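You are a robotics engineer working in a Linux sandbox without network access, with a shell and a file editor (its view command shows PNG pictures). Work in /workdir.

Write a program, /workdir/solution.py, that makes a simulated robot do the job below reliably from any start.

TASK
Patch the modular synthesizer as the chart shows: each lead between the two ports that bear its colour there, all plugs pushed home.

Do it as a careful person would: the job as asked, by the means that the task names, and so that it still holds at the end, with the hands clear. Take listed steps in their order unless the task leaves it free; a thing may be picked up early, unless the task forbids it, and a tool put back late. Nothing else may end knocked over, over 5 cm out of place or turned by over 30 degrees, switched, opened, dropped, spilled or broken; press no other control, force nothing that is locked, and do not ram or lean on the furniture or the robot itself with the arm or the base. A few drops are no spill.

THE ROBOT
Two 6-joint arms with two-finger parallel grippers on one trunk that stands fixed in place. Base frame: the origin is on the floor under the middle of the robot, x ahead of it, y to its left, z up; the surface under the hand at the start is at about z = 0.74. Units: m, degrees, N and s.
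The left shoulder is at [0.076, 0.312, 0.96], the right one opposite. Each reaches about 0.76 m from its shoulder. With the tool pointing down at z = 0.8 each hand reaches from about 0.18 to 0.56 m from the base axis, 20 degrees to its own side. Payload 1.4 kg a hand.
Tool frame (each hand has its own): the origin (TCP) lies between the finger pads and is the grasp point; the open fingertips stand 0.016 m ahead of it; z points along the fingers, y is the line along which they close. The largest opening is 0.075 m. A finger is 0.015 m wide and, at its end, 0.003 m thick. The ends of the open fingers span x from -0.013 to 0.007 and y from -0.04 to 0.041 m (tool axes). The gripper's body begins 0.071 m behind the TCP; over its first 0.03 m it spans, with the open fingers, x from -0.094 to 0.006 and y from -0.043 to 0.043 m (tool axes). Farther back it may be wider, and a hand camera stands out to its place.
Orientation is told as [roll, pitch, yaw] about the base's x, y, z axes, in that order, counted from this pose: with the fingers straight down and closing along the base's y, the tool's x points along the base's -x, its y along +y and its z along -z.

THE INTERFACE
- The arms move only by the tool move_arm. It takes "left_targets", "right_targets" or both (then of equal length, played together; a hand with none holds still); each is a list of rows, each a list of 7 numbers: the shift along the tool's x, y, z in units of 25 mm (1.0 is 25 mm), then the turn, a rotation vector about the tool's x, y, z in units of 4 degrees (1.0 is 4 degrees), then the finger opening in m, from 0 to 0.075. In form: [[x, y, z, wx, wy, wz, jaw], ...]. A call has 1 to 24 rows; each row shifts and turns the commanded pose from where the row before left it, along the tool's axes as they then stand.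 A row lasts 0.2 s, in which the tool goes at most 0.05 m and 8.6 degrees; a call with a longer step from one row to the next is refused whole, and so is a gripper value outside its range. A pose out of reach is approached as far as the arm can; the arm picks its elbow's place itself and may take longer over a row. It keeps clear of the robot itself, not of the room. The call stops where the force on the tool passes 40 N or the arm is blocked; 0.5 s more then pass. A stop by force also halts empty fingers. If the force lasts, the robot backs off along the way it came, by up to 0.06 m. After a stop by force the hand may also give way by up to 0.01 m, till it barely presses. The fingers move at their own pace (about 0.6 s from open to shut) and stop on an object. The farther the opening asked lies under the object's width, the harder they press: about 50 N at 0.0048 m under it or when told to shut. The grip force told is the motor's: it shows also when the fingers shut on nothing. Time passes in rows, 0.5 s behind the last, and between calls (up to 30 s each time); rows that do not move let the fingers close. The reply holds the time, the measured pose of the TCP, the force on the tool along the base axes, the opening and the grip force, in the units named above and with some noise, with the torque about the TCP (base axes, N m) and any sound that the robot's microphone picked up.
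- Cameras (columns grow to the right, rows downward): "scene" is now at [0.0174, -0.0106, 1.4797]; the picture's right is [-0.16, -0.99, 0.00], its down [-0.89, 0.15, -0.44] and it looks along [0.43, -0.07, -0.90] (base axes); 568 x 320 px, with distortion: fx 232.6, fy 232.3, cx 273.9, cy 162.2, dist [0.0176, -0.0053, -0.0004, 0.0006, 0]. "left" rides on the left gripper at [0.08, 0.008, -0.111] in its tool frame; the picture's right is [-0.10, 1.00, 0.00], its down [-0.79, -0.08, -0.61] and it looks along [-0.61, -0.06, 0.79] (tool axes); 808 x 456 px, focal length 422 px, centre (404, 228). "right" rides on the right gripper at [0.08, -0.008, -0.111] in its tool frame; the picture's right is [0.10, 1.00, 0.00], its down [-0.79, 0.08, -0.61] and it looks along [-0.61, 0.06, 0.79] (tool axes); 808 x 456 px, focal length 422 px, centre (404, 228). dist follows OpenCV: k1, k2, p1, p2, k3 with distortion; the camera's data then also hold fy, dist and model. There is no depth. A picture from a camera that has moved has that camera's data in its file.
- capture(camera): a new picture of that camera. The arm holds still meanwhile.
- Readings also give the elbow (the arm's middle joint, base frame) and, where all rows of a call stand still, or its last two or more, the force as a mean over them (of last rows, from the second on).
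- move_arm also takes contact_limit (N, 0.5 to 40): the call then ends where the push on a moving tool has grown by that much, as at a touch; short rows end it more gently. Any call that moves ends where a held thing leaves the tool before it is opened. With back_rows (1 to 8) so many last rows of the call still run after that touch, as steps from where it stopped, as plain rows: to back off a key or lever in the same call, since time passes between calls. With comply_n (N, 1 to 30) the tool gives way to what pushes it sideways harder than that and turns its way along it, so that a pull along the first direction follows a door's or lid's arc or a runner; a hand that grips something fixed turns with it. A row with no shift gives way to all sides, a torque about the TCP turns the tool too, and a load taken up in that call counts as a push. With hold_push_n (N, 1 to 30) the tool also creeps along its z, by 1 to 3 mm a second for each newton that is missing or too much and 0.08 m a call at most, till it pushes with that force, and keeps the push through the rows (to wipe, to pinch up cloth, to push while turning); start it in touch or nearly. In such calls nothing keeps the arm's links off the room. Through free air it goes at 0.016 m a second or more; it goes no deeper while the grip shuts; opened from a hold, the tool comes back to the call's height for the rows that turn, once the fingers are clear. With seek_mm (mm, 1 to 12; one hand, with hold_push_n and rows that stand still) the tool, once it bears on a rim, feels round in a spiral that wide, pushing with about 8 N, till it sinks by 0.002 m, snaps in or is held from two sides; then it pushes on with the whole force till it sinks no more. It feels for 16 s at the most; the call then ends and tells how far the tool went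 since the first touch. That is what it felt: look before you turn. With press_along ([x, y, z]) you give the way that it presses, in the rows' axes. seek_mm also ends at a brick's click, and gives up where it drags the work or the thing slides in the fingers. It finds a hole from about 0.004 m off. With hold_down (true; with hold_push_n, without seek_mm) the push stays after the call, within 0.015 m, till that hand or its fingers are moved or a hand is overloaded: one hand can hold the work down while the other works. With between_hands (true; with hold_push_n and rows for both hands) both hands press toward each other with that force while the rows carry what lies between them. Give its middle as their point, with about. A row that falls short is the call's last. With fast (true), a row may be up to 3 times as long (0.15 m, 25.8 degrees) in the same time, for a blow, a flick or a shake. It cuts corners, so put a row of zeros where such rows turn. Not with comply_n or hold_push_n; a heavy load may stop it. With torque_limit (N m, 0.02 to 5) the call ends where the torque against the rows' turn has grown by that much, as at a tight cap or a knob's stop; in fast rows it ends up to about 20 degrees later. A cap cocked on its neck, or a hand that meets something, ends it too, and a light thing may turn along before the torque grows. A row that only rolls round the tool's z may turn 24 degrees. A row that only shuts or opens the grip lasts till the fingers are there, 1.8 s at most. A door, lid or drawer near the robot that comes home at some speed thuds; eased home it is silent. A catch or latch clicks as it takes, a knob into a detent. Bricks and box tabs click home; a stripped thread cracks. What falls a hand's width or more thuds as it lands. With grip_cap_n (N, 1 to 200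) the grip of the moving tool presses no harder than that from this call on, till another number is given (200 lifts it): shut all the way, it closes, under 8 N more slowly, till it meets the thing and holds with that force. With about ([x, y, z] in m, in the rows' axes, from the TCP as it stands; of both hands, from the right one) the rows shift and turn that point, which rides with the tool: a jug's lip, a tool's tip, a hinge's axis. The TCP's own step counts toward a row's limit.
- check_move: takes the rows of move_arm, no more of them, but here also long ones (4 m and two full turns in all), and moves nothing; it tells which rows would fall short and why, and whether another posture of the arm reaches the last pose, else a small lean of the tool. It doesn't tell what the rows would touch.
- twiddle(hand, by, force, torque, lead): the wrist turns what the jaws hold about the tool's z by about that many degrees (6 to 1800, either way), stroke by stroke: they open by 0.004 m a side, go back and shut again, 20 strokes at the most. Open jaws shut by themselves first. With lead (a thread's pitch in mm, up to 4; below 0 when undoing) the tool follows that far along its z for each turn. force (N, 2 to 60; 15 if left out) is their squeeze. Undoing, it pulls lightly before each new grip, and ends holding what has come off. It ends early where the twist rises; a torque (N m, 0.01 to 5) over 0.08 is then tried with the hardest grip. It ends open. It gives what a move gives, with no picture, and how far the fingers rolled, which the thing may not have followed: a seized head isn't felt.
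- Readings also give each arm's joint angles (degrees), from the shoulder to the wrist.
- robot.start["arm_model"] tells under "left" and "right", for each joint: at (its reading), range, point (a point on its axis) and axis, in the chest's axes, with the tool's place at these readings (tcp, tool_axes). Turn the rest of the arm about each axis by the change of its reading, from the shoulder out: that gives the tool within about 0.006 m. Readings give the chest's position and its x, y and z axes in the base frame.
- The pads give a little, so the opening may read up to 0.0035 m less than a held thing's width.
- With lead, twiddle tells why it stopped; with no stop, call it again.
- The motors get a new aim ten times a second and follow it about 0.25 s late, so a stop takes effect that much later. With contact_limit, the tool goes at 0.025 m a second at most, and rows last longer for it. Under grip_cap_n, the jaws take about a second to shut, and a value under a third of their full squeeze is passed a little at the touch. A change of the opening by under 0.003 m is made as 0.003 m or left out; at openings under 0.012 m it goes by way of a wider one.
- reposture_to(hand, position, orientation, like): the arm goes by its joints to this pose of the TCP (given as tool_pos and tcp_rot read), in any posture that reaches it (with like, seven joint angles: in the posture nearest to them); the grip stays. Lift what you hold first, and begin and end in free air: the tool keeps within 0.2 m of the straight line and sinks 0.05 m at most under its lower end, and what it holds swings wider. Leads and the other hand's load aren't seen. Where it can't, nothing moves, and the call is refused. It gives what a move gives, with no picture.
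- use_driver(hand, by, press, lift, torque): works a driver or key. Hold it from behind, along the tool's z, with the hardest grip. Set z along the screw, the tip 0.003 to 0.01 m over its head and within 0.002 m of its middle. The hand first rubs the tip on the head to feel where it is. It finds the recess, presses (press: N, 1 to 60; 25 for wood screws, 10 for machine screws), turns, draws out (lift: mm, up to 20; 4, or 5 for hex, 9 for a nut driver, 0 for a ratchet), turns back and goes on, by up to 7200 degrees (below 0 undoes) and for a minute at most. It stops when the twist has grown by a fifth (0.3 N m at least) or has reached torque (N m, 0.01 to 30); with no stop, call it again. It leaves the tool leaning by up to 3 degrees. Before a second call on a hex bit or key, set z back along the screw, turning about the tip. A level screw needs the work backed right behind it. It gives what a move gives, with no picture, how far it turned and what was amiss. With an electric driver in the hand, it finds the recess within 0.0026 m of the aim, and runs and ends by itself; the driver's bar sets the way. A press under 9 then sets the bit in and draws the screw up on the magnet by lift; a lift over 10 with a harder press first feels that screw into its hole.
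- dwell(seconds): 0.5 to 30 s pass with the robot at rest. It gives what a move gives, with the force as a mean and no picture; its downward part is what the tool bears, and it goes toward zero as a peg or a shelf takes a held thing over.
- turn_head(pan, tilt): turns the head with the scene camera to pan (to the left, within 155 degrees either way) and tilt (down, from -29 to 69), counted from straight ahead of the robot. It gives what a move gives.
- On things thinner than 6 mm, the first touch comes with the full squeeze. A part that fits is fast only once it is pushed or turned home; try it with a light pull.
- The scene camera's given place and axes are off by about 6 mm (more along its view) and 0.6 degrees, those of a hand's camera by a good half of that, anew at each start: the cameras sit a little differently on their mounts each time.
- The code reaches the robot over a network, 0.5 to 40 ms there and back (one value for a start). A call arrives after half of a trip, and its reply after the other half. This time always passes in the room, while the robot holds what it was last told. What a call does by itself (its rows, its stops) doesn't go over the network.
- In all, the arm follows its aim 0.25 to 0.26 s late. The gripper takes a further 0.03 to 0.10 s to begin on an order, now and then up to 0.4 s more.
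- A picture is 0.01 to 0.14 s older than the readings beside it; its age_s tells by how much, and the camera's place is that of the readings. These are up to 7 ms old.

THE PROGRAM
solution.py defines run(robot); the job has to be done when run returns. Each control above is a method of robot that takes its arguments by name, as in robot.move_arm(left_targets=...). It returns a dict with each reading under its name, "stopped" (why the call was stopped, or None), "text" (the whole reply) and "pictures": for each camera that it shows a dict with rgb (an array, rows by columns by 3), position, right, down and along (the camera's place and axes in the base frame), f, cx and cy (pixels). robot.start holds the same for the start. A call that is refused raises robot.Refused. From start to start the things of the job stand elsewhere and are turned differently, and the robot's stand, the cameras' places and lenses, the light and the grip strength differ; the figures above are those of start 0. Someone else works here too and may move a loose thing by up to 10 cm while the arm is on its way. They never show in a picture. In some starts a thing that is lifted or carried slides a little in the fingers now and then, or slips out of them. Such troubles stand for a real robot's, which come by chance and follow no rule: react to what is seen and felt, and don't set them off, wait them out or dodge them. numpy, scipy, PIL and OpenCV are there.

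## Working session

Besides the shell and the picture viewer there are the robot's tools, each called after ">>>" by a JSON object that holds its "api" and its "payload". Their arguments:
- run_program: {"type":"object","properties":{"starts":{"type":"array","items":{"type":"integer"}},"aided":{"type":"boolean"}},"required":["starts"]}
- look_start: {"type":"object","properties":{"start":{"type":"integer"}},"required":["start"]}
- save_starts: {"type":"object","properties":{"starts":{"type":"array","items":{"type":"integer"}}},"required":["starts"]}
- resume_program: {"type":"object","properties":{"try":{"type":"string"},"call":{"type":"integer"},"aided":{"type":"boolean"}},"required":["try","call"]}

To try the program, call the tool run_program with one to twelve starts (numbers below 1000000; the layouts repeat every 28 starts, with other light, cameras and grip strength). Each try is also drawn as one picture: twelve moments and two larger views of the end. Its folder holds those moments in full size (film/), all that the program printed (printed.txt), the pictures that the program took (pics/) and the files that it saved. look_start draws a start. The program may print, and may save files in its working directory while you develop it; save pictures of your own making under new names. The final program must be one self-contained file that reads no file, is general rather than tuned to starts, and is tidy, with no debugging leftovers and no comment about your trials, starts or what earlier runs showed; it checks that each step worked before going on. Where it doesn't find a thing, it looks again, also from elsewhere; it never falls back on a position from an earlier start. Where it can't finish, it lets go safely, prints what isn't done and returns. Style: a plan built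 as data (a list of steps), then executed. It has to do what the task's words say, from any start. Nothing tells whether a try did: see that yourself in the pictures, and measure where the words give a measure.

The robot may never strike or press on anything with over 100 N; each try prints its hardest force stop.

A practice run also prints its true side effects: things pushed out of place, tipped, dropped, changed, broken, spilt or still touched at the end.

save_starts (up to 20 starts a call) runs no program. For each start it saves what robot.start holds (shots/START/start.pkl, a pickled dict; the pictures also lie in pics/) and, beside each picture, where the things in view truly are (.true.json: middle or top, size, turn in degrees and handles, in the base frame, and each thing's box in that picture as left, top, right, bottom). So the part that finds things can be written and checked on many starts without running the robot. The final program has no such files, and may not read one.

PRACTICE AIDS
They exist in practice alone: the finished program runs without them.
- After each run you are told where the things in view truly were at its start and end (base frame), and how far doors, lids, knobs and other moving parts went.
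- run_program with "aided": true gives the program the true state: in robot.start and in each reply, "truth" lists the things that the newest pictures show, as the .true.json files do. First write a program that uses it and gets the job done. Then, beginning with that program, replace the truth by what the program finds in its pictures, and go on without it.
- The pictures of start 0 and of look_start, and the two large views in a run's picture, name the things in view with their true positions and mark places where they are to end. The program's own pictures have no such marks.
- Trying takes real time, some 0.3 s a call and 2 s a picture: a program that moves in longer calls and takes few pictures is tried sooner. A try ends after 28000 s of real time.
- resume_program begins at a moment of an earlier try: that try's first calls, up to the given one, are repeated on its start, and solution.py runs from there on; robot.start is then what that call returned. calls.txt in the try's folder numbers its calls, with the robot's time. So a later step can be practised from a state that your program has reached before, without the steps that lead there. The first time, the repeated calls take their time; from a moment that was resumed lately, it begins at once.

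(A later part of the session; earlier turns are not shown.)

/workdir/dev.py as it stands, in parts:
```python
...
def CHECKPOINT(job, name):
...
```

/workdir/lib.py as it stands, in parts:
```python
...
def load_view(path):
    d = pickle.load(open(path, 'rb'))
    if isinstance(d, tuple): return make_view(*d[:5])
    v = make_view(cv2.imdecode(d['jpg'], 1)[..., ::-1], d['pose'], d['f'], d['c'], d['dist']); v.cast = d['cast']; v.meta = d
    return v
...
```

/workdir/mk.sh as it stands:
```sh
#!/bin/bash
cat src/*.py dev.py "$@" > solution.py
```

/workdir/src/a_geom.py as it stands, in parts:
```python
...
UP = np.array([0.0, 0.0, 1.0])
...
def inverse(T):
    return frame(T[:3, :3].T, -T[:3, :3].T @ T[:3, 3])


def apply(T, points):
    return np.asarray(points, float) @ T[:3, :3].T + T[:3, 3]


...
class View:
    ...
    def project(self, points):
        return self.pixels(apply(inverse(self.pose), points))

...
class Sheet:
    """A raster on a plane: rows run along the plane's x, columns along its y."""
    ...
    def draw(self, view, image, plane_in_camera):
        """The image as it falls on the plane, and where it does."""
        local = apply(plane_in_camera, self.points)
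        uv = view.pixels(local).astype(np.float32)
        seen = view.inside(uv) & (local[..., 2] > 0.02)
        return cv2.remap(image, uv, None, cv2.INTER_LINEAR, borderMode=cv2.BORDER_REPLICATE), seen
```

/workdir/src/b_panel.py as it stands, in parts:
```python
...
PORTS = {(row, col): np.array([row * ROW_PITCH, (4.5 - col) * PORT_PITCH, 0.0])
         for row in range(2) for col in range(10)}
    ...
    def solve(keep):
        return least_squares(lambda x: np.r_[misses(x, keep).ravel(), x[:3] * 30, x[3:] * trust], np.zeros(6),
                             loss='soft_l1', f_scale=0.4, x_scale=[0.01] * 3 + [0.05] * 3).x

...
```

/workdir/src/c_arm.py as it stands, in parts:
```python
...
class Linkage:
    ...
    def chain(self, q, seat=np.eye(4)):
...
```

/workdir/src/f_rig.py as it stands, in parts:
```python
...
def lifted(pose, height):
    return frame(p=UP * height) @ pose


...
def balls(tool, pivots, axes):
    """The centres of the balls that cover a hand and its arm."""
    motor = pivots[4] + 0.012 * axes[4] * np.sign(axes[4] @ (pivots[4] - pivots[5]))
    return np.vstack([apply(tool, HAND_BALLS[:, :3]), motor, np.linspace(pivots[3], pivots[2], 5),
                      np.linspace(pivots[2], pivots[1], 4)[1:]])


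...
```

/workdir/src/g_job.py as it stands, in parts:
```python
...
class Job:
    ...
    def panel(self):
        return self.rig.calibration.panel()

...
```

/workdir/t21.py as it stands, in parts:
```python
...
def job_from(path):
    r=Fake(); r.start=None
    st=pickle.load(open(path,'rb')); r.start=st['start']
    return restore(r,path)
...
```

```bash
cd /workdir && ./mk.sh x1.py && ls runs | tail -12 && grep -n "" runs/044_start31017/log.txt | awk -F: '$0 ~ /#47[0-9] |#48[0-9] |#49[0-9] |#50[0-9] |#51[0-9] /{p=1} p{print} /#520 /{exit}' | cut -c1-330
```

```text
041_start86022
041_start97023
042_start53019
043_start86022
044_start300016
044_start31017
044_start400001
044_start42018
044_start53019
044_start64020
045_start400001
046_start31017
1067:#470 move_arm t=574.4  L 8 [0.3455, 0.0403, 0.9039] F[1.4, -0.6, -1.6] w0.0098/52.7 R 8 [0.3445, -0.1587, 0.906] F[3.7, 1.8, -0.2] w0.0098/53.1  
1068:   arrived [[4.8, 0.4], [1.3, 0.8]]
1069:#471 capture left
1070:#472 capture right
1071:   panel left 30 [2.1 0.3]
1072:   panel right 23 [0.5 0.2]
1073:   hold left 0.69 [ 0.5 -0.1 26.5] 21.4 [15.1  1.1] tilt 9.4 
1074:   hold right 0.74 [ 1.5  0.1 23.9] 26.2 [13.1  0.3] tilt 14.0 
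1075:CHECKPOINT turned 472
1076:#473 move_arm t=577.8  L 7 [0.3804, -0.1129, 0.8401] F[-3.8, 5.2, 0.5] w0.0098/52.6 R 7 [0.3861, -0.2765, 0.8758] F[-0.7, -1.4, 1.2] w0.0098/53.2  
1077:   arrived [[5.0, 0.5], [1.5, 0.6]]
1078:CHECKPOINT over 473
1079:#474 capture left
1080:#475 capture right
1081:   panel left 19 [1.1 0.2]
1082:   panel right 28 [0.4 0.3]
1083:   hold left 0.63 [ 0.6 -0.2 27.2] 23.4 [15.8  1.8] tilt 1.8 
1084:   tip - port [-5.1  0.3 13.3] [-0.03  0.02 -1.  ]
1085:   cord 239
1086:   settle [-1.6  1.6 -5.3] 0.0
1087:#476 move_arm t=580.2  L 1 [0.3789, -0.1121, 0.8325] F[1.8, -2.9, -0.6] w0.0098/53.2  
1088:   settle [-0.2  0.7  2.3] 0.2
1089:#477 move_arm t=580.9  L 1 [0.3795, -0.1124, 0.8338] F[2.4, -2.4, -1.0] w0.0098/52.7  
1090:   settle [-0.8  1.  -5.5] 0.0
1091:#478 move_arm t=581.8  L 1 [0.3782, -0.1095, 0.8279] F[4.2, -5.0, -1.1] w0.0098/53.4  
1092:   settle [ 0.4 -2.   0.3] 0.1
1093:#479 move_arm t=582.6  L 1 [0.3793, -0.1127, 0.8299] F[-4.7, 5.4, -0.5] w0.0098/52.9  
1094:   settle [ 8.9 -1.4 -1.8] 0.0
1095:#480 move_arm t=583.4  L 1 [0.3887, -0.1141, 0.8293] F[-4.6, 5.3, 0.2] w0.0098/53.8  
1096:   settle [-0.8 -0.  -1.3] 0.6
1097:#481 move_arm t=584.1  L 1 [0.3886, -0.1151, 0.8282] F[-3.8, 3.9, 0.4] w0.0098/53.2  
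1098:   settle [ 8.8 -1.8 -0.4] 0.0
1099:#482 move_arm t=584.8  L 1 [0.3961, -0.1153, 0.8273] F[-6.3, 6.9, -0.4] w0.0098/53.2  
1100:   settle [ 1.1 -1.7  0.5] 0.2
1101:#483 move_arm t=585.6  L 1 [0.3979, -0.1172, 0.8276] F[-4.4, 5.8, 0.1] w0.0098/52.7  
1102:   settle [-4.4  1.2  7.1] 0.0
1103:#484 move_arm t=586.3  L 1 [0.3949, -0.1166, 0.832] F[3.4, -3.4, 0.0] w0.0098/52.8  
1104:   settle [-1.3  0.7  2.8] 0.3
1105:#485 move_arm t=587.1  L 1 [0.3938, -0.1162, 0.8345] F[4.3, -5.4, -0.3] w0.0098/53.4  
1106:   settle [-10.    3.6  -1. ] 1.8
1107:#486 move_arm t=587.8  L 1 [0.3819, -0.1113, 0.8331] F[2.1, -2.0, -1.4] w0.0098/53.3  
1108:   settle [ 2.1 -1.2 -0.1] 0.3
1109:#487 move_arm t=588.6  L 1 [0.3847, -0.1141, 0.8364] F[-1.8, 3.1, -0.4] w0.0098/53.0  
1110:   settle [-0.6  1.6 -3.5] 0.6
1111:#488 move_arm t=589.3  L 1 [0.3838, -0.1127, 0.8334] F[1.4, -0.4, 0.4] w0.0098/53.2  
1112:   settle [ 0.2  0.2 -4.8] 0.2
1113:#489 move_arm t=590.0  L 1 [0.3828, -0.1114, 0.8287] F[1.1, -1.4, 0.9] w0.0098/53.1  
1114:   settle [ 1.2 -1.2 -0.1] 0.2
1115:#490 move_arm t=590.8  L 1 [0.3839, -0.1129, 0.8272] F[-2.9, 3.8, 0.1] w0.0098/52.3  
1116:   settle [0.1 0.3 1.4] 0.2
1117:#491 move_arm t=591.5  L 1 [0.385, -0.1135, 0.8284] F[-1.6, 3.1, -1.4] w0.0098/52.7  
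1118:#492 move_arm t=594.1 {'contact_limit': 8} L 10 [0.3847, -0.1133, 0.8187] F[-2.7, 2.8, -1.3] w0.0098/53.2 stopped in row 10 (left hand): the force on the tool changed by as much as was asked; the commanded pose now l 
1119:   nose 6.5 [ 0.4 -0.3 -7.3]
1120:#493 move_arm t=596.2 {'hold_push_n': 24, 'about': [0.0005597558851856812, -0.00018301726512953974, 0.02718982679140109]} L 8 [0.3848, -0.1117, 0.81] F[-5.0, 2.1, 25.2] w0.0098/52.9  ['heard: snap']
1121:   nose -2.0 True
1122:#494 move_arm t=596.9  L 1 [0.3852, -0.1117, 0.8116] F[-6.2, 3.3, 18.2] w0.0098/53.4  
1123:#495 move_arm t=597.7  L 1 [0.3865, -0.1129, 0.8057] F[0.0, -0.1, 6.5] w0.0196/0.0  
1124:#496 move_arm t=598.8  L 3 [0.3485, -0.082, 0.8494] F[3.2, -4.6, -0.8] w0.0199/0.0  
1125:   arrived [[18.4, 0.2]]
1126:CHECKPOINT seated 496
1127:#497 move_arm t=600.6  L 6 [0.3523, -0.0266, 0.8802] F[0.6, 0.4, 1.0] w0.0199/0.1 R 6 [0.3402, -0.1924, 0.831] F[-0.4, -0.3, 2.4] w0.0098/52.4  
1128:   arrived [[1.9, 0.3], [4.7, 0.8]]
1129:CHECKPOINT over 497
1130:#498 capture left
1131:#499 capture right
1132:   panel left 22 [0.3 0.2]
1133:   panel right 28 [0.4 0.2]
1134:   hold right 0.73 [ 1.5  0.  24. ] 26.2 [13.2  0.3] tilt 0.5 
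1135:   tip - port [-1.4  0.  10.9] [-0.01  0.   -1.  ]
1136:   settle [ 0.7 -0.2 -3.9] 0.5
1137:#500 move_arm t=602.8  R 1 [0.3407, -0.1926, 0.8267] F[0.7, 0.1, 1.3] w0.0098/53.3  
1138:   settle [0.2 0.  0.2] 0.4
1139:   settle [ 0.2  0.  -4.3] 0.4
1140:#501 move_arm t=603.6  R 1 [0.3412, -0.1928, 0.8223] F[0.8, -0.9, 2.0] w0.0098/53.1  
1141:   settle [-0.3  0.3  0.1] 0.5
1142:#502 move_arm t=605.9 {'contact_limit': 8} R 10 [0.3409, -0.192, 0.8108] F[0.6, -0.8, -0.4] w0.0098/53.0 stopped in row 9 (right hand): the force on the tool changed by as much as was asked; the commanded pose now l 
1143:   nose 4.9 [ 0.   0.3 -8.9]
1144:#503 move_arm t=608.0 {'hold_push_n': 24, 'about': [0.001517561853388024, 3.804216398590635e-05, 0.02398815739038479]} R 8 [0.34, -0.1923, 0.8034] F[-8.4, -4.8, 25.1] w0.0098/52.9  ['heard: snap']
1145:   nose -2.5 True
1146:#504 move_arm t=608.7  R 1 [0.341, -0.1924, 0.8055] F[-3.0, -0.3, 7.7] w0.0098/53.4  
1147:#505 move_arm t=609.7  R 1 [0.3399, -0.1922, 0.8052] F[0.3, -0.4, 1.0] w0.0199/0.1  
1148:#506 move_arm t=610.8  R 3 [0.2985, -0.2227, 0.8611] F[1.2, 1.4, 0.4] w0.0199/0.0  
1149:   arrived [[5.5, 0.5]]
1150:CHECKPOINT seated 506
1151:CHECKPOINT done 506
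1152:======= purple
1153:   travel 0.035 [1, 1]
1154:#507 move_arm t=615.1  L 18 [0.2481, 0.4021, 1.0024] F[0.9, 0.2, 0.3] w0.0199/0.1 R 18 [0.346, -0.4114, 0.9525] F[-3.3, 2.3, -1.3] w0.0/40.8  
1155:   arrived [[4.4, 0.6], [9.5, 1.5]]
1156:#508 capture right
1157:   plug purple 0.62 [ 0.2503 -0.3782  0.7534] [-0.01  1.    0.04] 
1158:   plug purple 0.62 [ 0.2885 -0.3778  0.7532] [-0.01  1.    0.05] 
1159:   travel 0.06 [1, 1]
1160:#509 move_arm t=617.1  L 5 [0.2531, 0.4023, 0.9962] F[1.3, 1.0, 0.0] w0.0199/0.0 R 5 [0.2868, -0.3746, 0.8343] F[-0.1, 0.3, 0.6] w0.028/0.0  
1161:   arrived [[3.8, 0.7], [2.1, 0.6]]
1162:#510 capture right
1163:   plug purple 0.65 [ 0.2888 -0.3791  0.7538] [-0.02  1.    0.06] 
1164:   plug purple 0.61 [ 0.2504 -0.3792  0.7519] [-0.02  1.    0.  ] 
1165:   travel 0.018 [1, 1]
1166:#511 move_arm t=618.5  L 2 [0.2531, 0.4023, 0.9963] F[1.4, 1.9, 1.0] w0.0199/0.1 R 2 [0.2861, -0.3757, 0.7841] F[0.0, -0.5, 1.2] w0.028/0.0  
1167:   arrived [[2.8, 0.4], [2.1, 0.4]]
1168:#512 capture right
1169:   plug purple 0.67 [ 0.2888 -0.3798  0.7557] [-0.01  1.   -0.04] 
1170:   plug purple 0.64 [ 0.2508 -0.38    0.7544] [-0.03  1.   -0.06] 
1171:#513 move_arm t=619.7  R 1 [0.2858, -0.3764, 0.7751] F[1.2, -0.3, -1.0] w0.028/0.1  
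1172:   arrived [[4.3, 0.3]]
1173:   settle [ 0.6 -0.5  4.2] 0.3
1174:#514 move_arm t=620.4  R 1 [0.2869, -0.3768, 0.7776] F[0.6, 0.5, -2.4] w0.028/0.1  
1175:   settle [-0.5 -0.1  1.7] 0.2
1176:#515 move_arm t=621.2  R 1 [0.2866, -0.3778, 0.7792] F[0.0, 1.7, -0.5] w0.028/0.0  
1177:#516 move_arm t=623.6 {'contact_limit': 6} R 13 [0.286, -0.3764, 0.7707] F[-0.7, 0.9, 0.2] w0.028/0.0 stopped in row 10 (right hand): the force on the tool changed by as much as was asked; the commanded pose now  
1178:#517 move_arm t=624.6 {'grip_cap_n': 200} R 1 [0.2865, -0.377, 0.7699] F[-0.3, 0.0, -0.5] w0.0095/53.5  
1179:#518 move_arm t=626.5  R 6 [0.2884, -0.3766, 0.9487] F[2.2, -2.6, 0.0] w0.0095/53.0  
1180:   arrived [[1.2, 0.9]]
1181:CHECKPOINT picked 518
1182:   travel 0.117 [1]
1183:#519 move_arm t=627.2  L 1 [0.2528, 0.4024, 0.9962] F[0.2, 0.1, 0.0] w0.0199/0.0  
1184:   arrived [[2.4, 0.5]]
1185:#520 move_arm t=632.3  R 22 [0.346, -0.1419, 1.2098] F[1.3, -1.3, 2.3] w0.0095/52.3  
```

```bash
cd /workdir && grep -n "#74[0-9] \|#75[0-9] " runs/046_start31017/log.txt | cut -c1-420; ls runs/046_start31017 | head -30; grep -n "^748\|^ *748" runs/046_start31017/calls.txt | cut -c1-600
```

```text
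200:#740 move_arm t=921.5  L 18 [0.3464, -0.0929, 0.8722] F[-0.3, 0.1, 1.4] w0.0221/0.0 R 18 [0.3862, -0.2762, 0.8746] F[-0.1, -0.4, 1.8] w0.0/40.8  
202:#741 dwell t=922.5 {'seconds': 0.5}  
203:#742 capture left
204:#743 capture right
207:#744 move_arm t=925.6  L 8 [0.3859, -0.116, 0.818] F[-4.6, 5.5, 2.1] w0.0221/0.0  
210:#745 move_arm t=926.3  L 1 [0.3857, -0.1143, 0.8165] F[1.5, -2.5, 1.5] w0.0221/0.0  
212:#746 move_arm t=927.0  L 1 [0.3853, -0.1139, 0.8177] F[-2.9, 3.8, -0.1] w0.0221/0.1  
213:#747 move_arm t=928.0 {'grip_cap_n': 200} L 1 [0.3853, -0.1139, 0.8178] F[0.6, -2.3, 1.1] w0.0098/52.9  
214:#748 move_arm t=929.5 {'hold_push_n': 24, 'about': [0.001733887192724804, 0.0, 0.026937286823955228]} L 8 [0.3853, -0.1125, 0.8102] F[-7.0, 5.3, 18.8] w0.0098/52.8  ["left hand out of reach, approached as far as the arm can: row 5 (row 5: the arm would meet the robot's body; short by 0.0 m and 0.0 degrees)"]
216:#749 move_arm t=930.3 {'hold_push_n': 30, 'about': [0.001733887192724804, 0.0, 0.026937286823955228]} L 8 [0.3854, -0.1122, 0.8099] F[-5.9, 4.1, 23.9] w0.0095/53.4  ["left hand out of reach, approached as far as the arm can: row 1 (row 1: the arm would meet the robot's body; short by 0.0 m and 0.0 degrees)"]
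218:#750 move_arm t=931.0 {'hold_push_n': 30, 'about': [0.001733887192724804, 0.0, 0.026937286823955228]} L 8 [0.3854, -0.1122, 0.81] F[-5.9, 4.1, 22.4] w0.0095/53.3  ["left hand out of reach, approached as far as the arm can: row 1 (row 1: the arm would meet the robot's body; short by 0.0 m and 0.0 degrees)"]
220:#751 move_arm t=931.8 {'hold_push_n': 30, 'about': [0.001733887192724804, 0.0, 0.026937286823955228]} L 8 [0.3853, -0.1121, 0.8097] F[-5.0, 2.3, 23.8] w0.0095/53.4  ["left hand out of reach, approached as far as the arm can: row 1 (row 1: the arm would meet the robot's body; short by 0.0 m and 0.0 degrees)"]
222:#752 move_arm t=932.5 {'hold_push_n': 30, 'about': [0.001733887192724804, 0.0, 0.026937286823955228]} L 8 [0.3853, -0.1121, 0.8097] F[-4.0, 2.0, 23.7] w0.0095/53.6  ["left hand out of reach, approached as far as the arm can: row 1 (row 1: the arm would meet the robot's body; short by 0.0 m and 0.0 degrees)"]
224:#753 move_arm t=933.3 {'hold_push_n': 30, 'about': [0.001733887192724804, 0.0, 0.026937286823955228]} L 8 [0.3853, -0.1121, 0.8097] F[-4.4, 1.9, 24.7] w0.0095/53.2  ["left hand out of reach, approached as far as the arm can: row 1 (row 1: the arm would meet the robot's body; short by 0.0 m and 0.0 degrees)"]
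226:#754 move_arm t=934.0 {'hold_push_n': 30, 'about': [0.001733887192724804, 0.0, 0.026937286823955228]} L 8 [0.3853, -0.1121, 0.8097] F[-4.4, 2.3, 24.8] w0.0095/52.5  ["left hand out of reach, approached as far as the arm can: row 1 (row 1: the arm would meet the robot's body; short by 0.0 m and 0.0 degrees)"]
228:#755 move_arm t=934.7 {'hold_push_n': 24, 'about': [0.001733887192724804, 0.0, 0.026937286823955228]} L 8 [0.3853, -0.1121, 0.8097] F[-4.9, 3.2, 24.1] w0.0095/52.8  ["left hand out of reach, approached as far as the arm can: row 1 (row 1: the arm would meet the robot's body; short by 0.0 m and 0.0 degrees)"]
230:#756 move_arm t=935.5  L 1 [0.3855, -0.1126, 0.8112] F[-5.8, 6.4, 19.2] w0.0095/53.1  
231:#757 move_arm t=936.4  L 1 [0.3867, -0.1133, 0.805] F[-3.4, 2.0, 11.2] w0.0196/0.0  
232:#758 move_arm t=937.6  L 3 [0.3526, -0.0846, 0.8506] F[4.2, -3.6, -0.8] w0.0196/0.2  
234:#759 move_arm t=939.1  L 5 [0.3497, -0.0255, 0.8793] F[-0.7, 0.3, -0.2] w0.0196/0.1 R 5 [0.3103, -0.2147, 0.8611] F[0.0, -0.4, 1.4] w0.0221/0.0  
calls.txt
ck_665_taken.pkl
ck_686_taken.pkl
ck_692_wall.pkl
ck_701_turned.pkl
ck_702_over.pkl
ck_715_seated.pkl
ck_716_over.pkl
ck_726_seated.pkl
ck_783_taken.pkl
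film
film.png
log.txt
pics
printed.txt
solution.py
v0655_hang_white.pkl
v0658_hang_white.pkl
v0661_hang_white.pkl
v0665_caught_white.pkl
v0670_before_white_left+.pkl
v0670_before_white_left.pkl
v0670_before_white_right+.pkl
v0670_before_white_right.pkl
v0676_hang_white.pkl
v0679_hang_white.pkl
v0682_hang_white.pkl
v0686_caught_white.pkl
v0691_before_white_left+.pkl
v0691_before_white_left.pkl
748:748 929.5 s move_arm
```

```bash
cd /workdir && cat t21.py | head -30; cat lib.py; ls runs/044_start31017 | grep ck_ | tr '\n' ' '; ls runs/044_start31017 | grep "v04[7-9]\|v050"
```

```text
from lib import *
def job_from(path):
    r=Fake(); r.start=None
    st=pickle.load(open(path,'rb')); r.start=st['start']
    return restore(r,path)
if __name__=='__main__':
    job=job_from('runs/041_start42018/ck_179_trouble.pkl')
    print(job.panel[:3,3], np.degrees(np.arctan2(job.panel[1,0],job.panel[0,0])))
    for h in job.hands:
        print(h.name,np.degrees(h.link.offsets),np.degrees(h.link.limits).round().tolist())
        for done,depth,height in ((0,-.012,.11),(0,-.008,.02),(0,-.008,0),(1,.008,0),(1,-.01,.12)):
            sl=slant_of(h.held)*(1-done)+SEAT_SLANT*done
            p=lifted(job.wall_pose(h,sl,depth,job.panel),height); q=h.link.angles_for(p,h.q)
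            print(p[:3,3],None if q is None else np.degrees(q).round(1),h.link.slack(q))
import glob, pickle
src = ''.join(open(f).read() for f in sorted(glob.glob('/workdir/src/*.py'))) + open('/workdir/dev.py').read()
exec(src)
LOG = print
def KEEP(*a): pass
np.set_printoptions(precision=3, suppress=True, linewidth=170)
class Fake:
    Refused = Exception; start = None
def make_view(rgb, pose, f, c, dist):
    d = dict(rgb=rgb, right=pose[:3, 0], down=pose[:3, 1], along=pose[:3, 2], position=pose[:3, 3], f=f[0], fy=f[1], cx=c[0] + .5, cy=c[1] + .5)
    if dist is not None: d['dist'] = dist
    return View(d)
def load_view(path):
    d = pickle.load(open(path, 'rb'))
    if isinstance(d, tuple): return make_view(*d[:5])
    v = make_view(cv2.imdecode(d['jpg'], 1)[..., ::-1], d['pose'], d['f'], d['c'], d['dist']); v.cast = d['cast']; v.meta = d
    return v
def old_job(s):
    st = pickle.load(open(f'/workdir/runs/024_start{s}/ck_survey.pkl', 'rb')); r = Fake(); r.start = st['start']; job = Job(r); rig = job.rig; rig.reply = st['reply']
    for h in rig.hands: h.link.__dict__.update(st['hands'][h.name][2]); h.commanded = h.told
    rig.calibration.__dict__.update(st['cal']); rig.panel.__dict__.update(st['panel'])
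    v = load_view(f'/workdir/runs/024_start{s}/scene.pkl'); rig.chart = stood_on_table(find_chart(v)[1], v.pose[:3, 3])
    return job
ck_101_done.pkl ck_101_seated.pkl ck_112_picked.pkl ck_127_taken.pkl ck_132_wall.pkl ck_13_done.pkl ck_140_turned.pkl ck_141_over.pkl ck_153_seated.pkl ck_154_over.pkl ck_167_done.pkl ck_167_seated.pkl ck_180_picked.pkl ck_192_taken.pkl ck_197_wall.pkl ck_230_trouble.pkl ck_236_trouble.pkl ck_24_done.pkl ck_253_taken.pkl ck_263_trouble.pkl ck_269_trouble.pkl ck_27_done.pkl ck_282_taken.pkl ck_286_turned.pkl ck_287_over.pkl ck_2_done.pkl ck_300_seated.pkl ck_301_over.pkl ck_310_done.pkl ck_310_seated.pkl ck_320_picked.pkl ck_331_taken.pkl ck_336_wall.pkl ck_370_trouble.pkl ck_38_picked.pkl ck_390_trouble.pkl ck_404_taken.pkl ck_408_turned.pkl ck_409_over.pkl ck_421_seated.pkl ck_422_over.pkl ck_434_done.pkl ck_434_seated.pkl ck_446_picked.pkl ck_459_taken.pkl ck_464_wall.pkl ck_472_turned.pkl ck_473_over.pkl ck_496_seated.pkl ck_497_over.pkl ck_506_done.pkl ck_506_seated.pkl ck_518_picked.pkl ck_531_taken.pkl ck_536_wall.pkl ck_543_turned.pkl ck_544_over.pkl ck_558_seated.pkl ck_559_over.pkl ck_572_done.pkl ck_572_seated.pkl ck_57_taken.pkl ck_583_picked.pkl ck_596_taken.pkl ck_601_wall.pkl ck_620_taken.pkl ck_625_wall.pkl ck_62_wall.pkl ck_638_trouble.pkl ck_646_trouble.pkl ck_652_trouble.pkl ck_658_trouble.pkl ck_668_trouble.pkl ck_674_trouble.pkl ck_71_turned.pkl ck_72_over.pkl ck_89_seated.pkl ck_90_over.pkl v0472_after_blue_left+.pkl
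v0472_after_blue_left.pkl
v0472_after_blue_right+.pkl
v0472_after_blue_right.pkl
v0475_seat_blue_left+.pkl
v0475_seat_blue_left.pkl
v0499_seat_blue_right+.pkl
v0499_seat_blue_right.pkl
v0508_loose_purple.pkl
```

```bash
cd /workdir && grep -c "would meet" runs/04[0-4]*/log.txt | grep -v ":0"; grep -h "would meet" runs/04[0-4]*/log.txt | cut -c1-400 | head -30
```

```text
runs/044_start400001/log.txt:3
#456 move_arm t=562.6  R 6 [0.4823, 0.261, 0.9984] F[-3.9, -5.2, -1.0] w0.0399/0.1  ['right hand out of reach, approached as far as the arm can: row 1 (row 1: the arm would meet the other arm; short by 0.017 m and 0.0 degrees)']
#460 move_arm t=567.4  R 8 [0.4825, 0.2615, 0.9982] F[-1.5, -1.4, 0.7] w0.0747/0.0  ['right hand out of reach, approached as far as the arm can: row 1 (row 1: the arm would meet the other arm; short by 0.032 m and 5.0 degrees)']
#461 move_arm t=568.1  R 6 [0.4825, 0.2615, 0.9981] F[-1.0, -1.6, 0.2] w0.0747/0.1  ['right hand out of reach, approached as far as the arm can: row 1 (row 1: the arm would meet the other arm; short by 0.016 m and 0.0 degrees)']
```

```bash
cd /workdir && cat > t30.py <<'EOF'
from t21 import *
job=job_from('runs/044_start31017/ck_473_over.pkl')
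rig=job.rig; L,R=job.hands
print(job.panel[:3,3], np.degrees(np.arctan2(job.panel[1,0],job.panel[0,0])))
for h in job.hands: print(h.name,np.degrees(h.q).round(1), np.degrees(h.link.limits).round().tolist(), np.degrees(h.link.offsets))
print(rig.reply['left_elbow'], rig.reply['right_elbow'])
for dz in (0,-0.03,-0.037):
    p=lifted(L.told,dz); q=L.link.solve(p,L.q); T,piv,ax=L.link.chain(q)
    print(dz,np.degrees(q).round(1)); print(piv)
print(balls(T,piv,ax))
print(L.told)
EOF
python3 t30.py; python3 - <<'EOF'
import pickle
st=pickle.load(open('/workdir/shots/21/start.pkl','rb'))
print(st['arm_model']['left'])
EOF
```

```text
[ 0.358 -0.117  0.788] -1.4132822180108464
left [53.7 56.5 52.7 53.3 98.2 12.9] [[-148.0, 173.0], [-88.0, 118.0], [2.0, 175.0], [-88.0, 88.0], [2.0, 178.0], [-118.0, 118.0]] [-0.069  0.046 -0.223 -3.745 -2.708  4.326]
right [  2.6  13.1 113.2  42.3  77.6 -39.4] [[-148.0, 173.0], [-88.0, 118.0], [2.0, 175.0], [-88.0, 88.0], [2.0, 178.0], [-118.0, 118.0]] [-0.233 -0.174  0.285 -2.155  0.061 -1.722]
[0.2021, 0.106, 1.1061] [0.1401, -0.296, 1.2171]
0 [53.7 56.5 52.7 53.3 98.2 12.9]
[[ 0.06   0.3    0.919]
 [ 0.072  0.284  0.96 ]
 [ 0.202  0.106  1.106]
 [ 0.351 -0.096  1.082]
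 [ 0.386 -0.144  1.023]
 [ 0.374 -0.119  0.978]]
-0.03 [53.7 57.9 56.9 47.7 98.2 12.9]
[[ 0.06   0.3    0.919]
 [ 0.072  0.284  0.96 ]
 [ 0.204  0.104  1.1  ]
 [ 0.351 -0.096  1.052]
 [ 0.386 -0.144  0.993]
 [ 0.374 -0.119  0.948]]
-0.037 [53.7 58.4 57.7 46.4 98.2 12.9]
[[ 0.06   0.3    0.919]
 [ 0.072  0.284  0.96 ]
 [ 0.205  0.103  1.099]
 [ 0.351 -0.096  1.045]
 [ 0.386 -0.144  0.986]
 [ 0.374 -0.119  0.941]]
[[ 0.381 -0.115  0.823]
 [ 0.382 -0.119  0.856]
 [ 0.387 -0.126  0.9  ]
 [ 0.373 -0.119  0.945]
 [ 0.366 -0.118  0.996]
 [ 0.283 -0.042  0.888]
 [ 0.319 -0.074  0.921]
 [ 0.393 -0.153  0.99 ]
 [ 0.351 -0.096  1.045]
 [ 0.314 -0.046  1.058]
 [ 0.278  0.003  1.072]
 [ 0.241  0.053  1.085]
 [ 0.205  0.103  1.099]
 [ 0.16   0.163  1.052]
 [ 0.116  0.223  1.006]
 [ 0.072  0.284  0.96 ]]
[[-0.723  0.627  0.292  0.38 ]
 [ 0.611  0.777 -0.155 -0.113]
 [-0.324  0.066 -0.944  0.84 ]
 [ 0.     0.     0.     1.   ]]
{'at': [-22.11, 5.53, 0.0, 99.37, 74.81, 90.6, -21.7], 'range': [[-148.0, 173.0], [-88.0, 118.0], [0.0, 0.0], [2.0, 175.0], [-88.0, 88.0], [2.0, 178.0], [-118.0, 118.0]], 'point': [[0.06, 0.3, -0.0409], [0.0785, 0.3075, 0.0], [0.0785, 0.3075, 0.0], [0.1021, 0.3171, 0.2628], [0.3358, 0.412, 0.2578], [0.3727, 0.4271, 0.184], [0.3361, 0.4126, 0.1485]], 'axis': [[0.0, 0.0, -1.0], [-0.3764, 0.9264, 0.0], [0.0, 0.0, 0.0], [-0.3764, 0.9264, 0.0], [-0.3764, 0.9264, 0.0], [0.9264, 0.3764, 0.0051], [-0.0008, -0.0116, 0.9999]], 'slides': [False, False, False, False, False, False, False], 'tcp': [0.2922, 0.4138, 0.0174], 'tool_axes': [[-1.0, -0.0072, -0.0009], [-0.0072, 0.9999, 0.0116], [0.0008, 0.0116, -0.9999]]}
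```

```bash
cd /workdir && cat show.py; python3 show.py runs/044_start31017 'v0475_seat*,v0499_seat*' 2 808 456 1 raw 2>&1 | tail -3
```

```text
import sys
from lib import *
# show.py RUN GLOB COLS W H SCALE : crops around the first plug
run,pat,cols,W,H,S=sys.argv[1],sys.argv[2],int(sys.argv[3]),int(sys.argv[4]),int(sys.argv[5]),float(sys.argv[6])
fs=sorted(sum([glob.glob(f'runs/{run}/v{p}*.pkl') for p in pat.split(',')],[]))
ims=[]
for f in fs:
    v=load_view(f); pl=v.meta['plugs']
    im=cv2.resize(v.rgb,None,fx=S,fy=S,interpolation=cv2.INTER_CUBIC if S>1 else cv2.INTER_AREA)
    if len(sys.argv)<8:
        for p in pl: draw_plug(v,p,im,S=S)
    c=v.project(middle(pl[0])) if pl else v.size/2
    w,h=int(min(W,808)*S),int(min(H,456)*S)
    x=int(np.clip(c[0]*S-w/2,0,im.shape[1]-w)); y=int(np.clip(c[1]*S-h/2,0,im.shape[0]-h))
    im=im[y:y+h,x:x+w,::-1].copy(); cv2.putText(im,f.split('/')[-1][1:-4]+' '+f.split('/')[1][-3:],(4,14),0,.5,(255,255,255),1)
    ims.append(np.pad(im,((0,2),(0,2),(0,0))))
while len(ims)%cols: ims.append(0*ims[0])
cv2.imwrite('view/a.png',np.vstack([np.hstack(ims[i:i+cols]) for i in range(0,len(ims),cols)]))
    return _nx.concatenate(arrs, 0, dtype=dtype, casting=casting)
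           ~~~~~~~~~~~~~~~^^^^^^^^^^^^^^^^^^^^^^^^^^^^^^^^^^^^^^^
ValueError: need at least one array to concatenate
```

```bash
cd /workdir && python3 show.py 044_start31017 '0475_seat*,0499_seat*' 2 808 456 1 raw 2>&1 | tail -3; sed -n 195,232p runs/046_start31017/log.txt | grep -v "^#" | cut -c1-200; ls runs/046_start31017/pics | tr '\n' ' ' | cut -c1-1500
```

```text
   standing (1, 5) blue 0.62 5.0
   travel 0.101 [1, 1]
   arrived [[2.7, 0.6], [2.4, 0.8]]
faults {(1, 5): (np.float32(0.62378746), np.float64(0.005))} 0
   arrived [[10.6, 1.1], [1.0, 0.8]]
   panel left 12 [1.1 0.1]
   panel right 20 [0.8 0.3]
   arrived [[1.7, 0.7]]
   settle [-0.6  1.8  0.1] 0.7
   settle [-0.4  0.   1.6] 0.3
   nose -2.8 False
   nose -3.1 False
   nose -3.0 False
   nose -3.3 False
   nose -3.3 False
   nose -3.3 False
   nose -3.3 False
   nose -3.3 False
707_right.json 707_right.png 710_right.json 710_right.png 713_right.json 713_right.png 717_right.json 717_right.png 721_left.json 721_left.png 722_right.json 722_right.png 728_right.json 728_right.png 731_right.json 731_right.png 735_right.json 735_right.png 739_right.json 739_right.png 743_left.json 743_left.png 744_right.json 744_right.png 753_left.json 753_left.png 754_right.json 754_right.png 757_left.json 757_left.png 758_right.json 758_right.png 772_left.json 772_left.png 773_right.json 773_right.png 783_left.json 783_left.png 786_right.json 786_right.png 789_right.json 789_right.png 792_right.json 792_right.png 796_left.json 796_left.png 797_right.json 797_right.png 816_left.json 816_left.png 817_right.json 817_right.png 828_left.json 828_left.png 831_left.json 831_left.png 834_left.json 834_left.png 838_left.json 838_left.png 843_left.json 843_left.png 844_right.json 844_right.png 855_left.json 855_left.png 856_right.json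 856_right.png 
```

View /workdir/view/a.png

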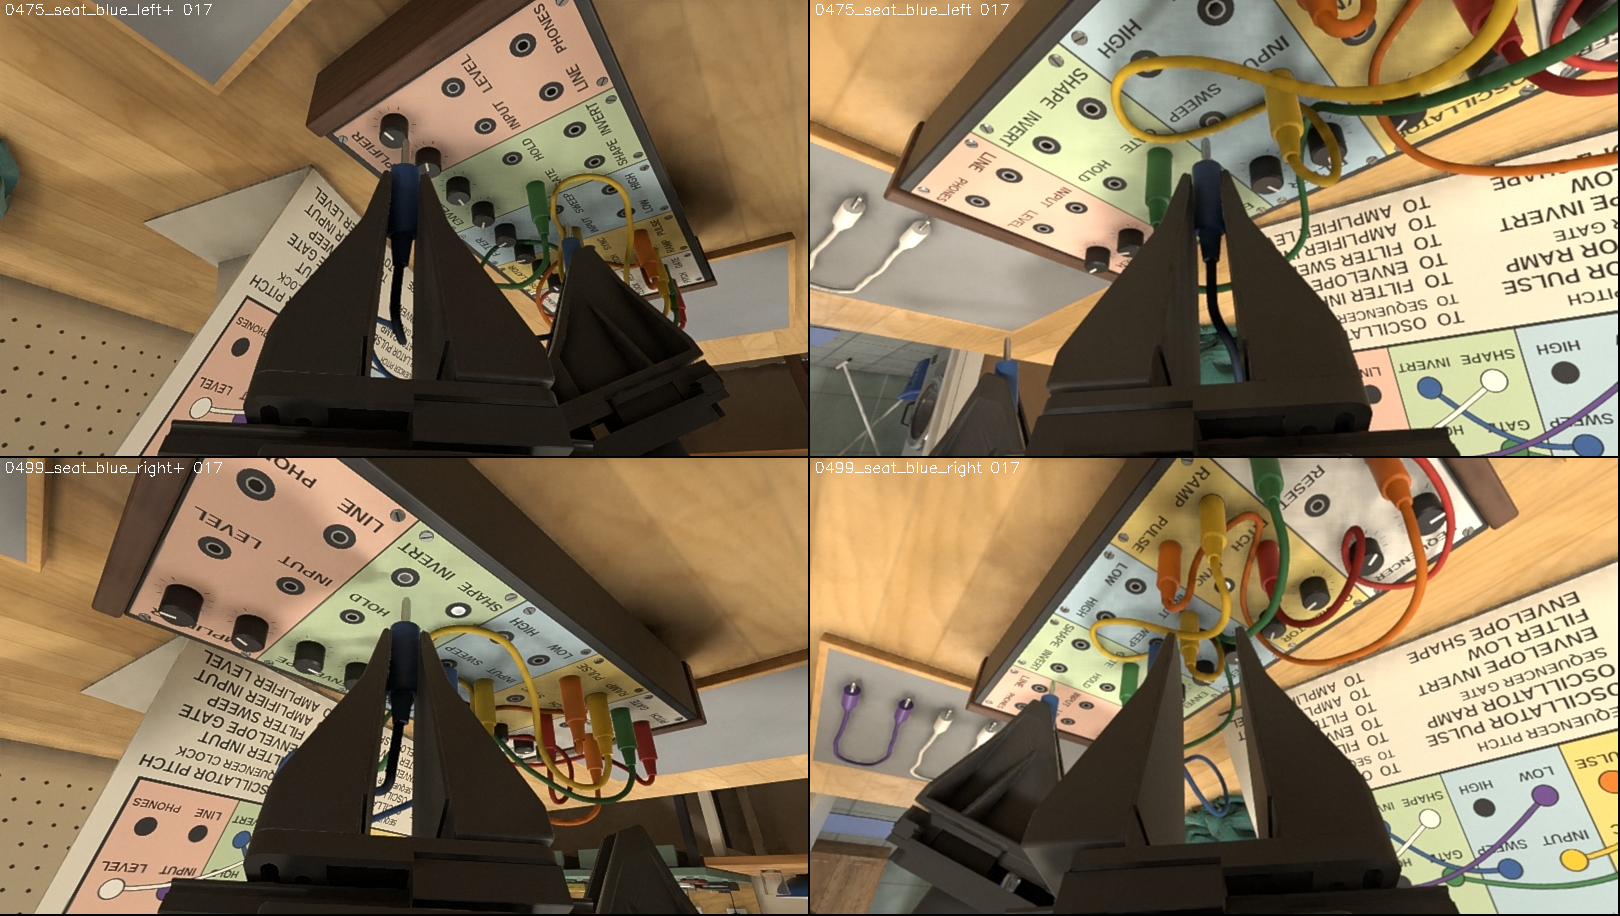

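```bash
cd /workdir && ls runs/046_start31017 | grep "_end" ; cat > t31.py <<'EOF'
from lib import *
import sys
ims=[]
for f in sorted(glob.glob('runs/046_start31017/v*_end*.pkl'))[:6]:
    v=load_view(f); spot=apply(v.meta['panel'],PORTS[(1,5)])
    c=v.project(spot+UP*0.01); S=4
    M=np.float32([[S,0,-(c[0]-60)*S],[0,S,-(c[1]-50)*S]])
    im=cv2.warpAffine(v.rgb,M,(480,400),flags=cv2.INTER_CUBIC)
    p=(v.project(spot)-c+(60,50))*S; cv2.circle(im,tuple(p.astype(int).tolist()),2,(255,0,255),-1)
    ims.append(im[...,::-1])
while len(ims)%3: ims.append(0*ims[0])
cv2.imwrite('view/a.png',np.vstack([np.hstack(ims[i:i+3]) for i in range(0,len(ims),3)]))
EOF
python3 t31.py
```

```text
v0729_end.pkl
v0732_end.pkl
v0735_end.pkl
v0738_end.pkl
```

View /workdir/view/a.png

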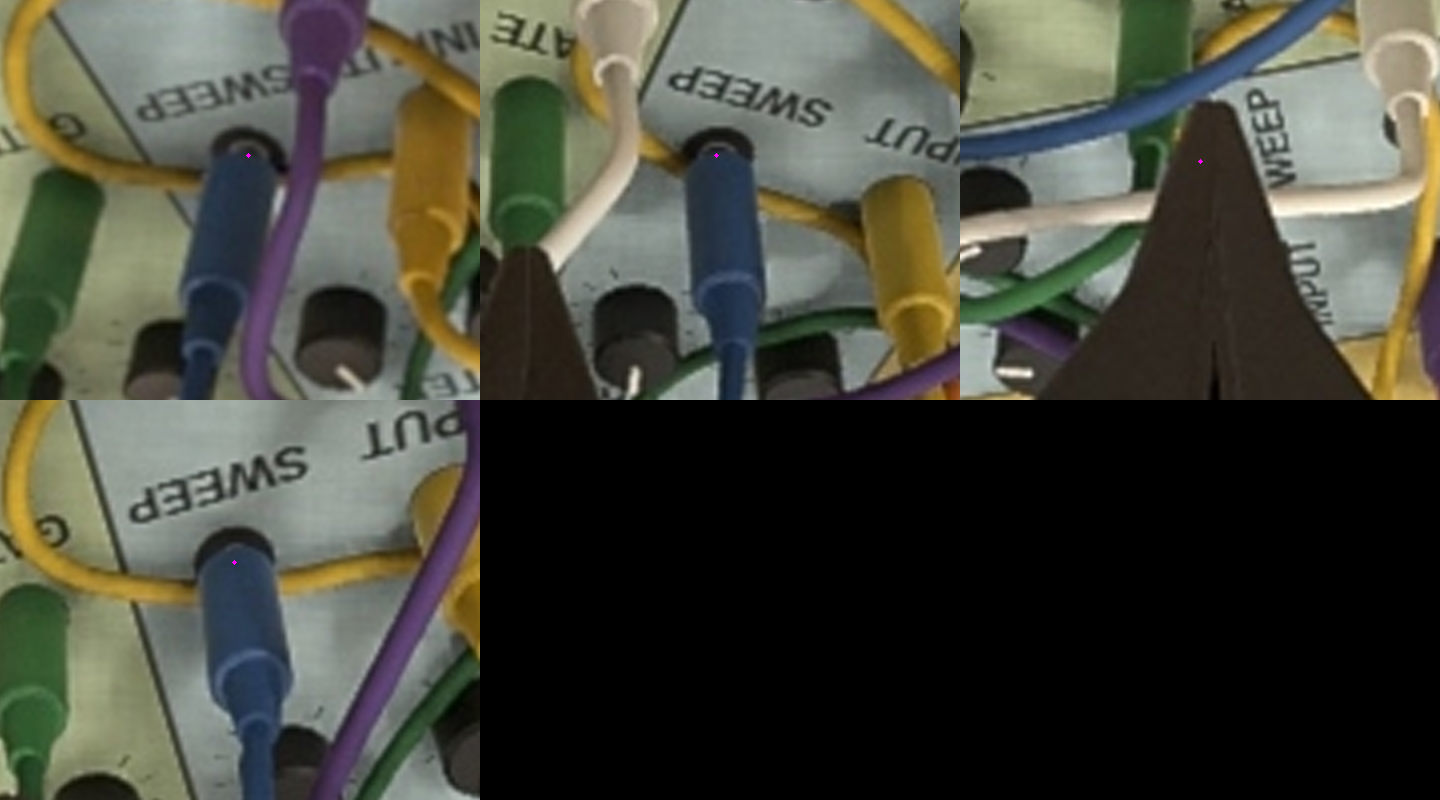

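```bash
cd /workdir && for d in runs/03[5-9]* runs/04[0-4]*; do n=$(grep -c "^CHECKPOINT seated" $d/log.txt); c=$(awk '/^=======/{col=$2} /^   cord/{printf "%s:%s ", col, $2}' $d/log.txt); f=$(grep "^faults" $d/log.txt | sed 's/np.float..//g' | cut -c1-90 | tr '\n' ' '); t=$(grep -c TROUBLE $d/log.txt); echo "$(basename $d) seats=$n trouble=$t $c $f"; done
```

```text
035_start0 seats=14 trouble=0  
035_start13 seats=8 trouble=2  
035_start5 seats=8 trouble=0  
035_start8 seats=14 trouble=0  
036_start0 seats=0 trouble=0  
037_start1 seats=14 trouble=1  
037_start2 seats=14 trouble=3  
037_start3 seats=14 trouble=0  
037_start4 seats=14 trouble=1  
037_start6 seats=14 trouble=1  
037_start7 seats=14 trouble=2  
038_start7 seats=0 trouble=0  
039_start2 seats=0 trouble=0  
040_start1009 seats=14 trouble=0  faults {} 
040_start1010 seats=14 trouble=0  faults {} 
040_start1011 seats=14 trouble=0 red:0  faults {} 
040_start1012 seats=14 trouble=0  faults {} 
040_start1014 seats=14 trouble=0  faults {} 
040_start1015 seats=14 trouble=0  faults {} 
041_start108024 seats=16 trouble=1  faults {(1, 2): None} faults {} 
041_start20016 seats=14 trouble=0  faults {} 
041_start219025 seats=14 trouble=0  faults {} 
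041_start31017 seats=0 trouble=3  
041_start42018 seats=4 trouble=12  
041_start53019 seats=14 trouble=2 blue:248 purple:128  faults {} 
041_start64020 seats=14 trouble=1  faults {(1, 2): None} faults {} 
041_start75021 seats=14 trouble=0  faults {} 
041_start86022 seats=14 trouble=1 orange:0  faults {(1, 2): None} faults {} 
041_start97023 seats=14 trouble=0  faults {} 
042_start53019 seats=0 trouble=0  
043_start86022 seats=0 trouble=0  
044_start300016 seats=14 trouble=0  faults {} 0 
044_start31017 seats=12 trouble=12 blue:239  
044_start400001 seats=4 trouble=12  
044_start42018 seats=14 trouble=0  faults {} 0 
044_start53019 seats=14 trouble=0 yellow:276 green:117 blue:122 purple:84  faults {} 0 
044_start64020 seats=14 trouble=1  faults {} 0 
```

```bash
cd /workdir && cat > t32.py <<'EOF'
from lib import *
import sys
# top-down rectified panel views: one row per run, one column per lead (first 'before' view, both cameras alternate)
rows=[]
sheet=Sheet(-0.06,0.16,-0.18,0.18,0.0013)
for run in sys.argv[1:]:
    ims=[]
    for col in ('orange','yellow','green','blue','purple','white'):
        fs=sorted(glob.glob(f'runs/{run}/v*_before_{col}_left.pkl'))
        im=np.zeros(sheet.points.shape,np.uint8)
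        if fs:
            v=load_view(fs[-1]); im,seen=sheet.draw(v,v.rgb,inverse(v.pose)@v.meta['panel']); im=im*seen[...,None]
        im=im[::-1,::-1,::-1].copy(); cv2.putText(im,run[-6:]+' pre '+col,(4,12),0,.4,(255,255,255),1)
        ims.append(np.pad(im,((0,2),(0,2),(0,0))))
    rows.append(np.hstack(ims))
cv2.imwrite('view/a.png',np.vstack(rows))
EOF
python3 t32.py 044_start31017 044_start53019 044_start42018 044_start64020 044_start300016 040_start1009
```

```text
(no output)
```

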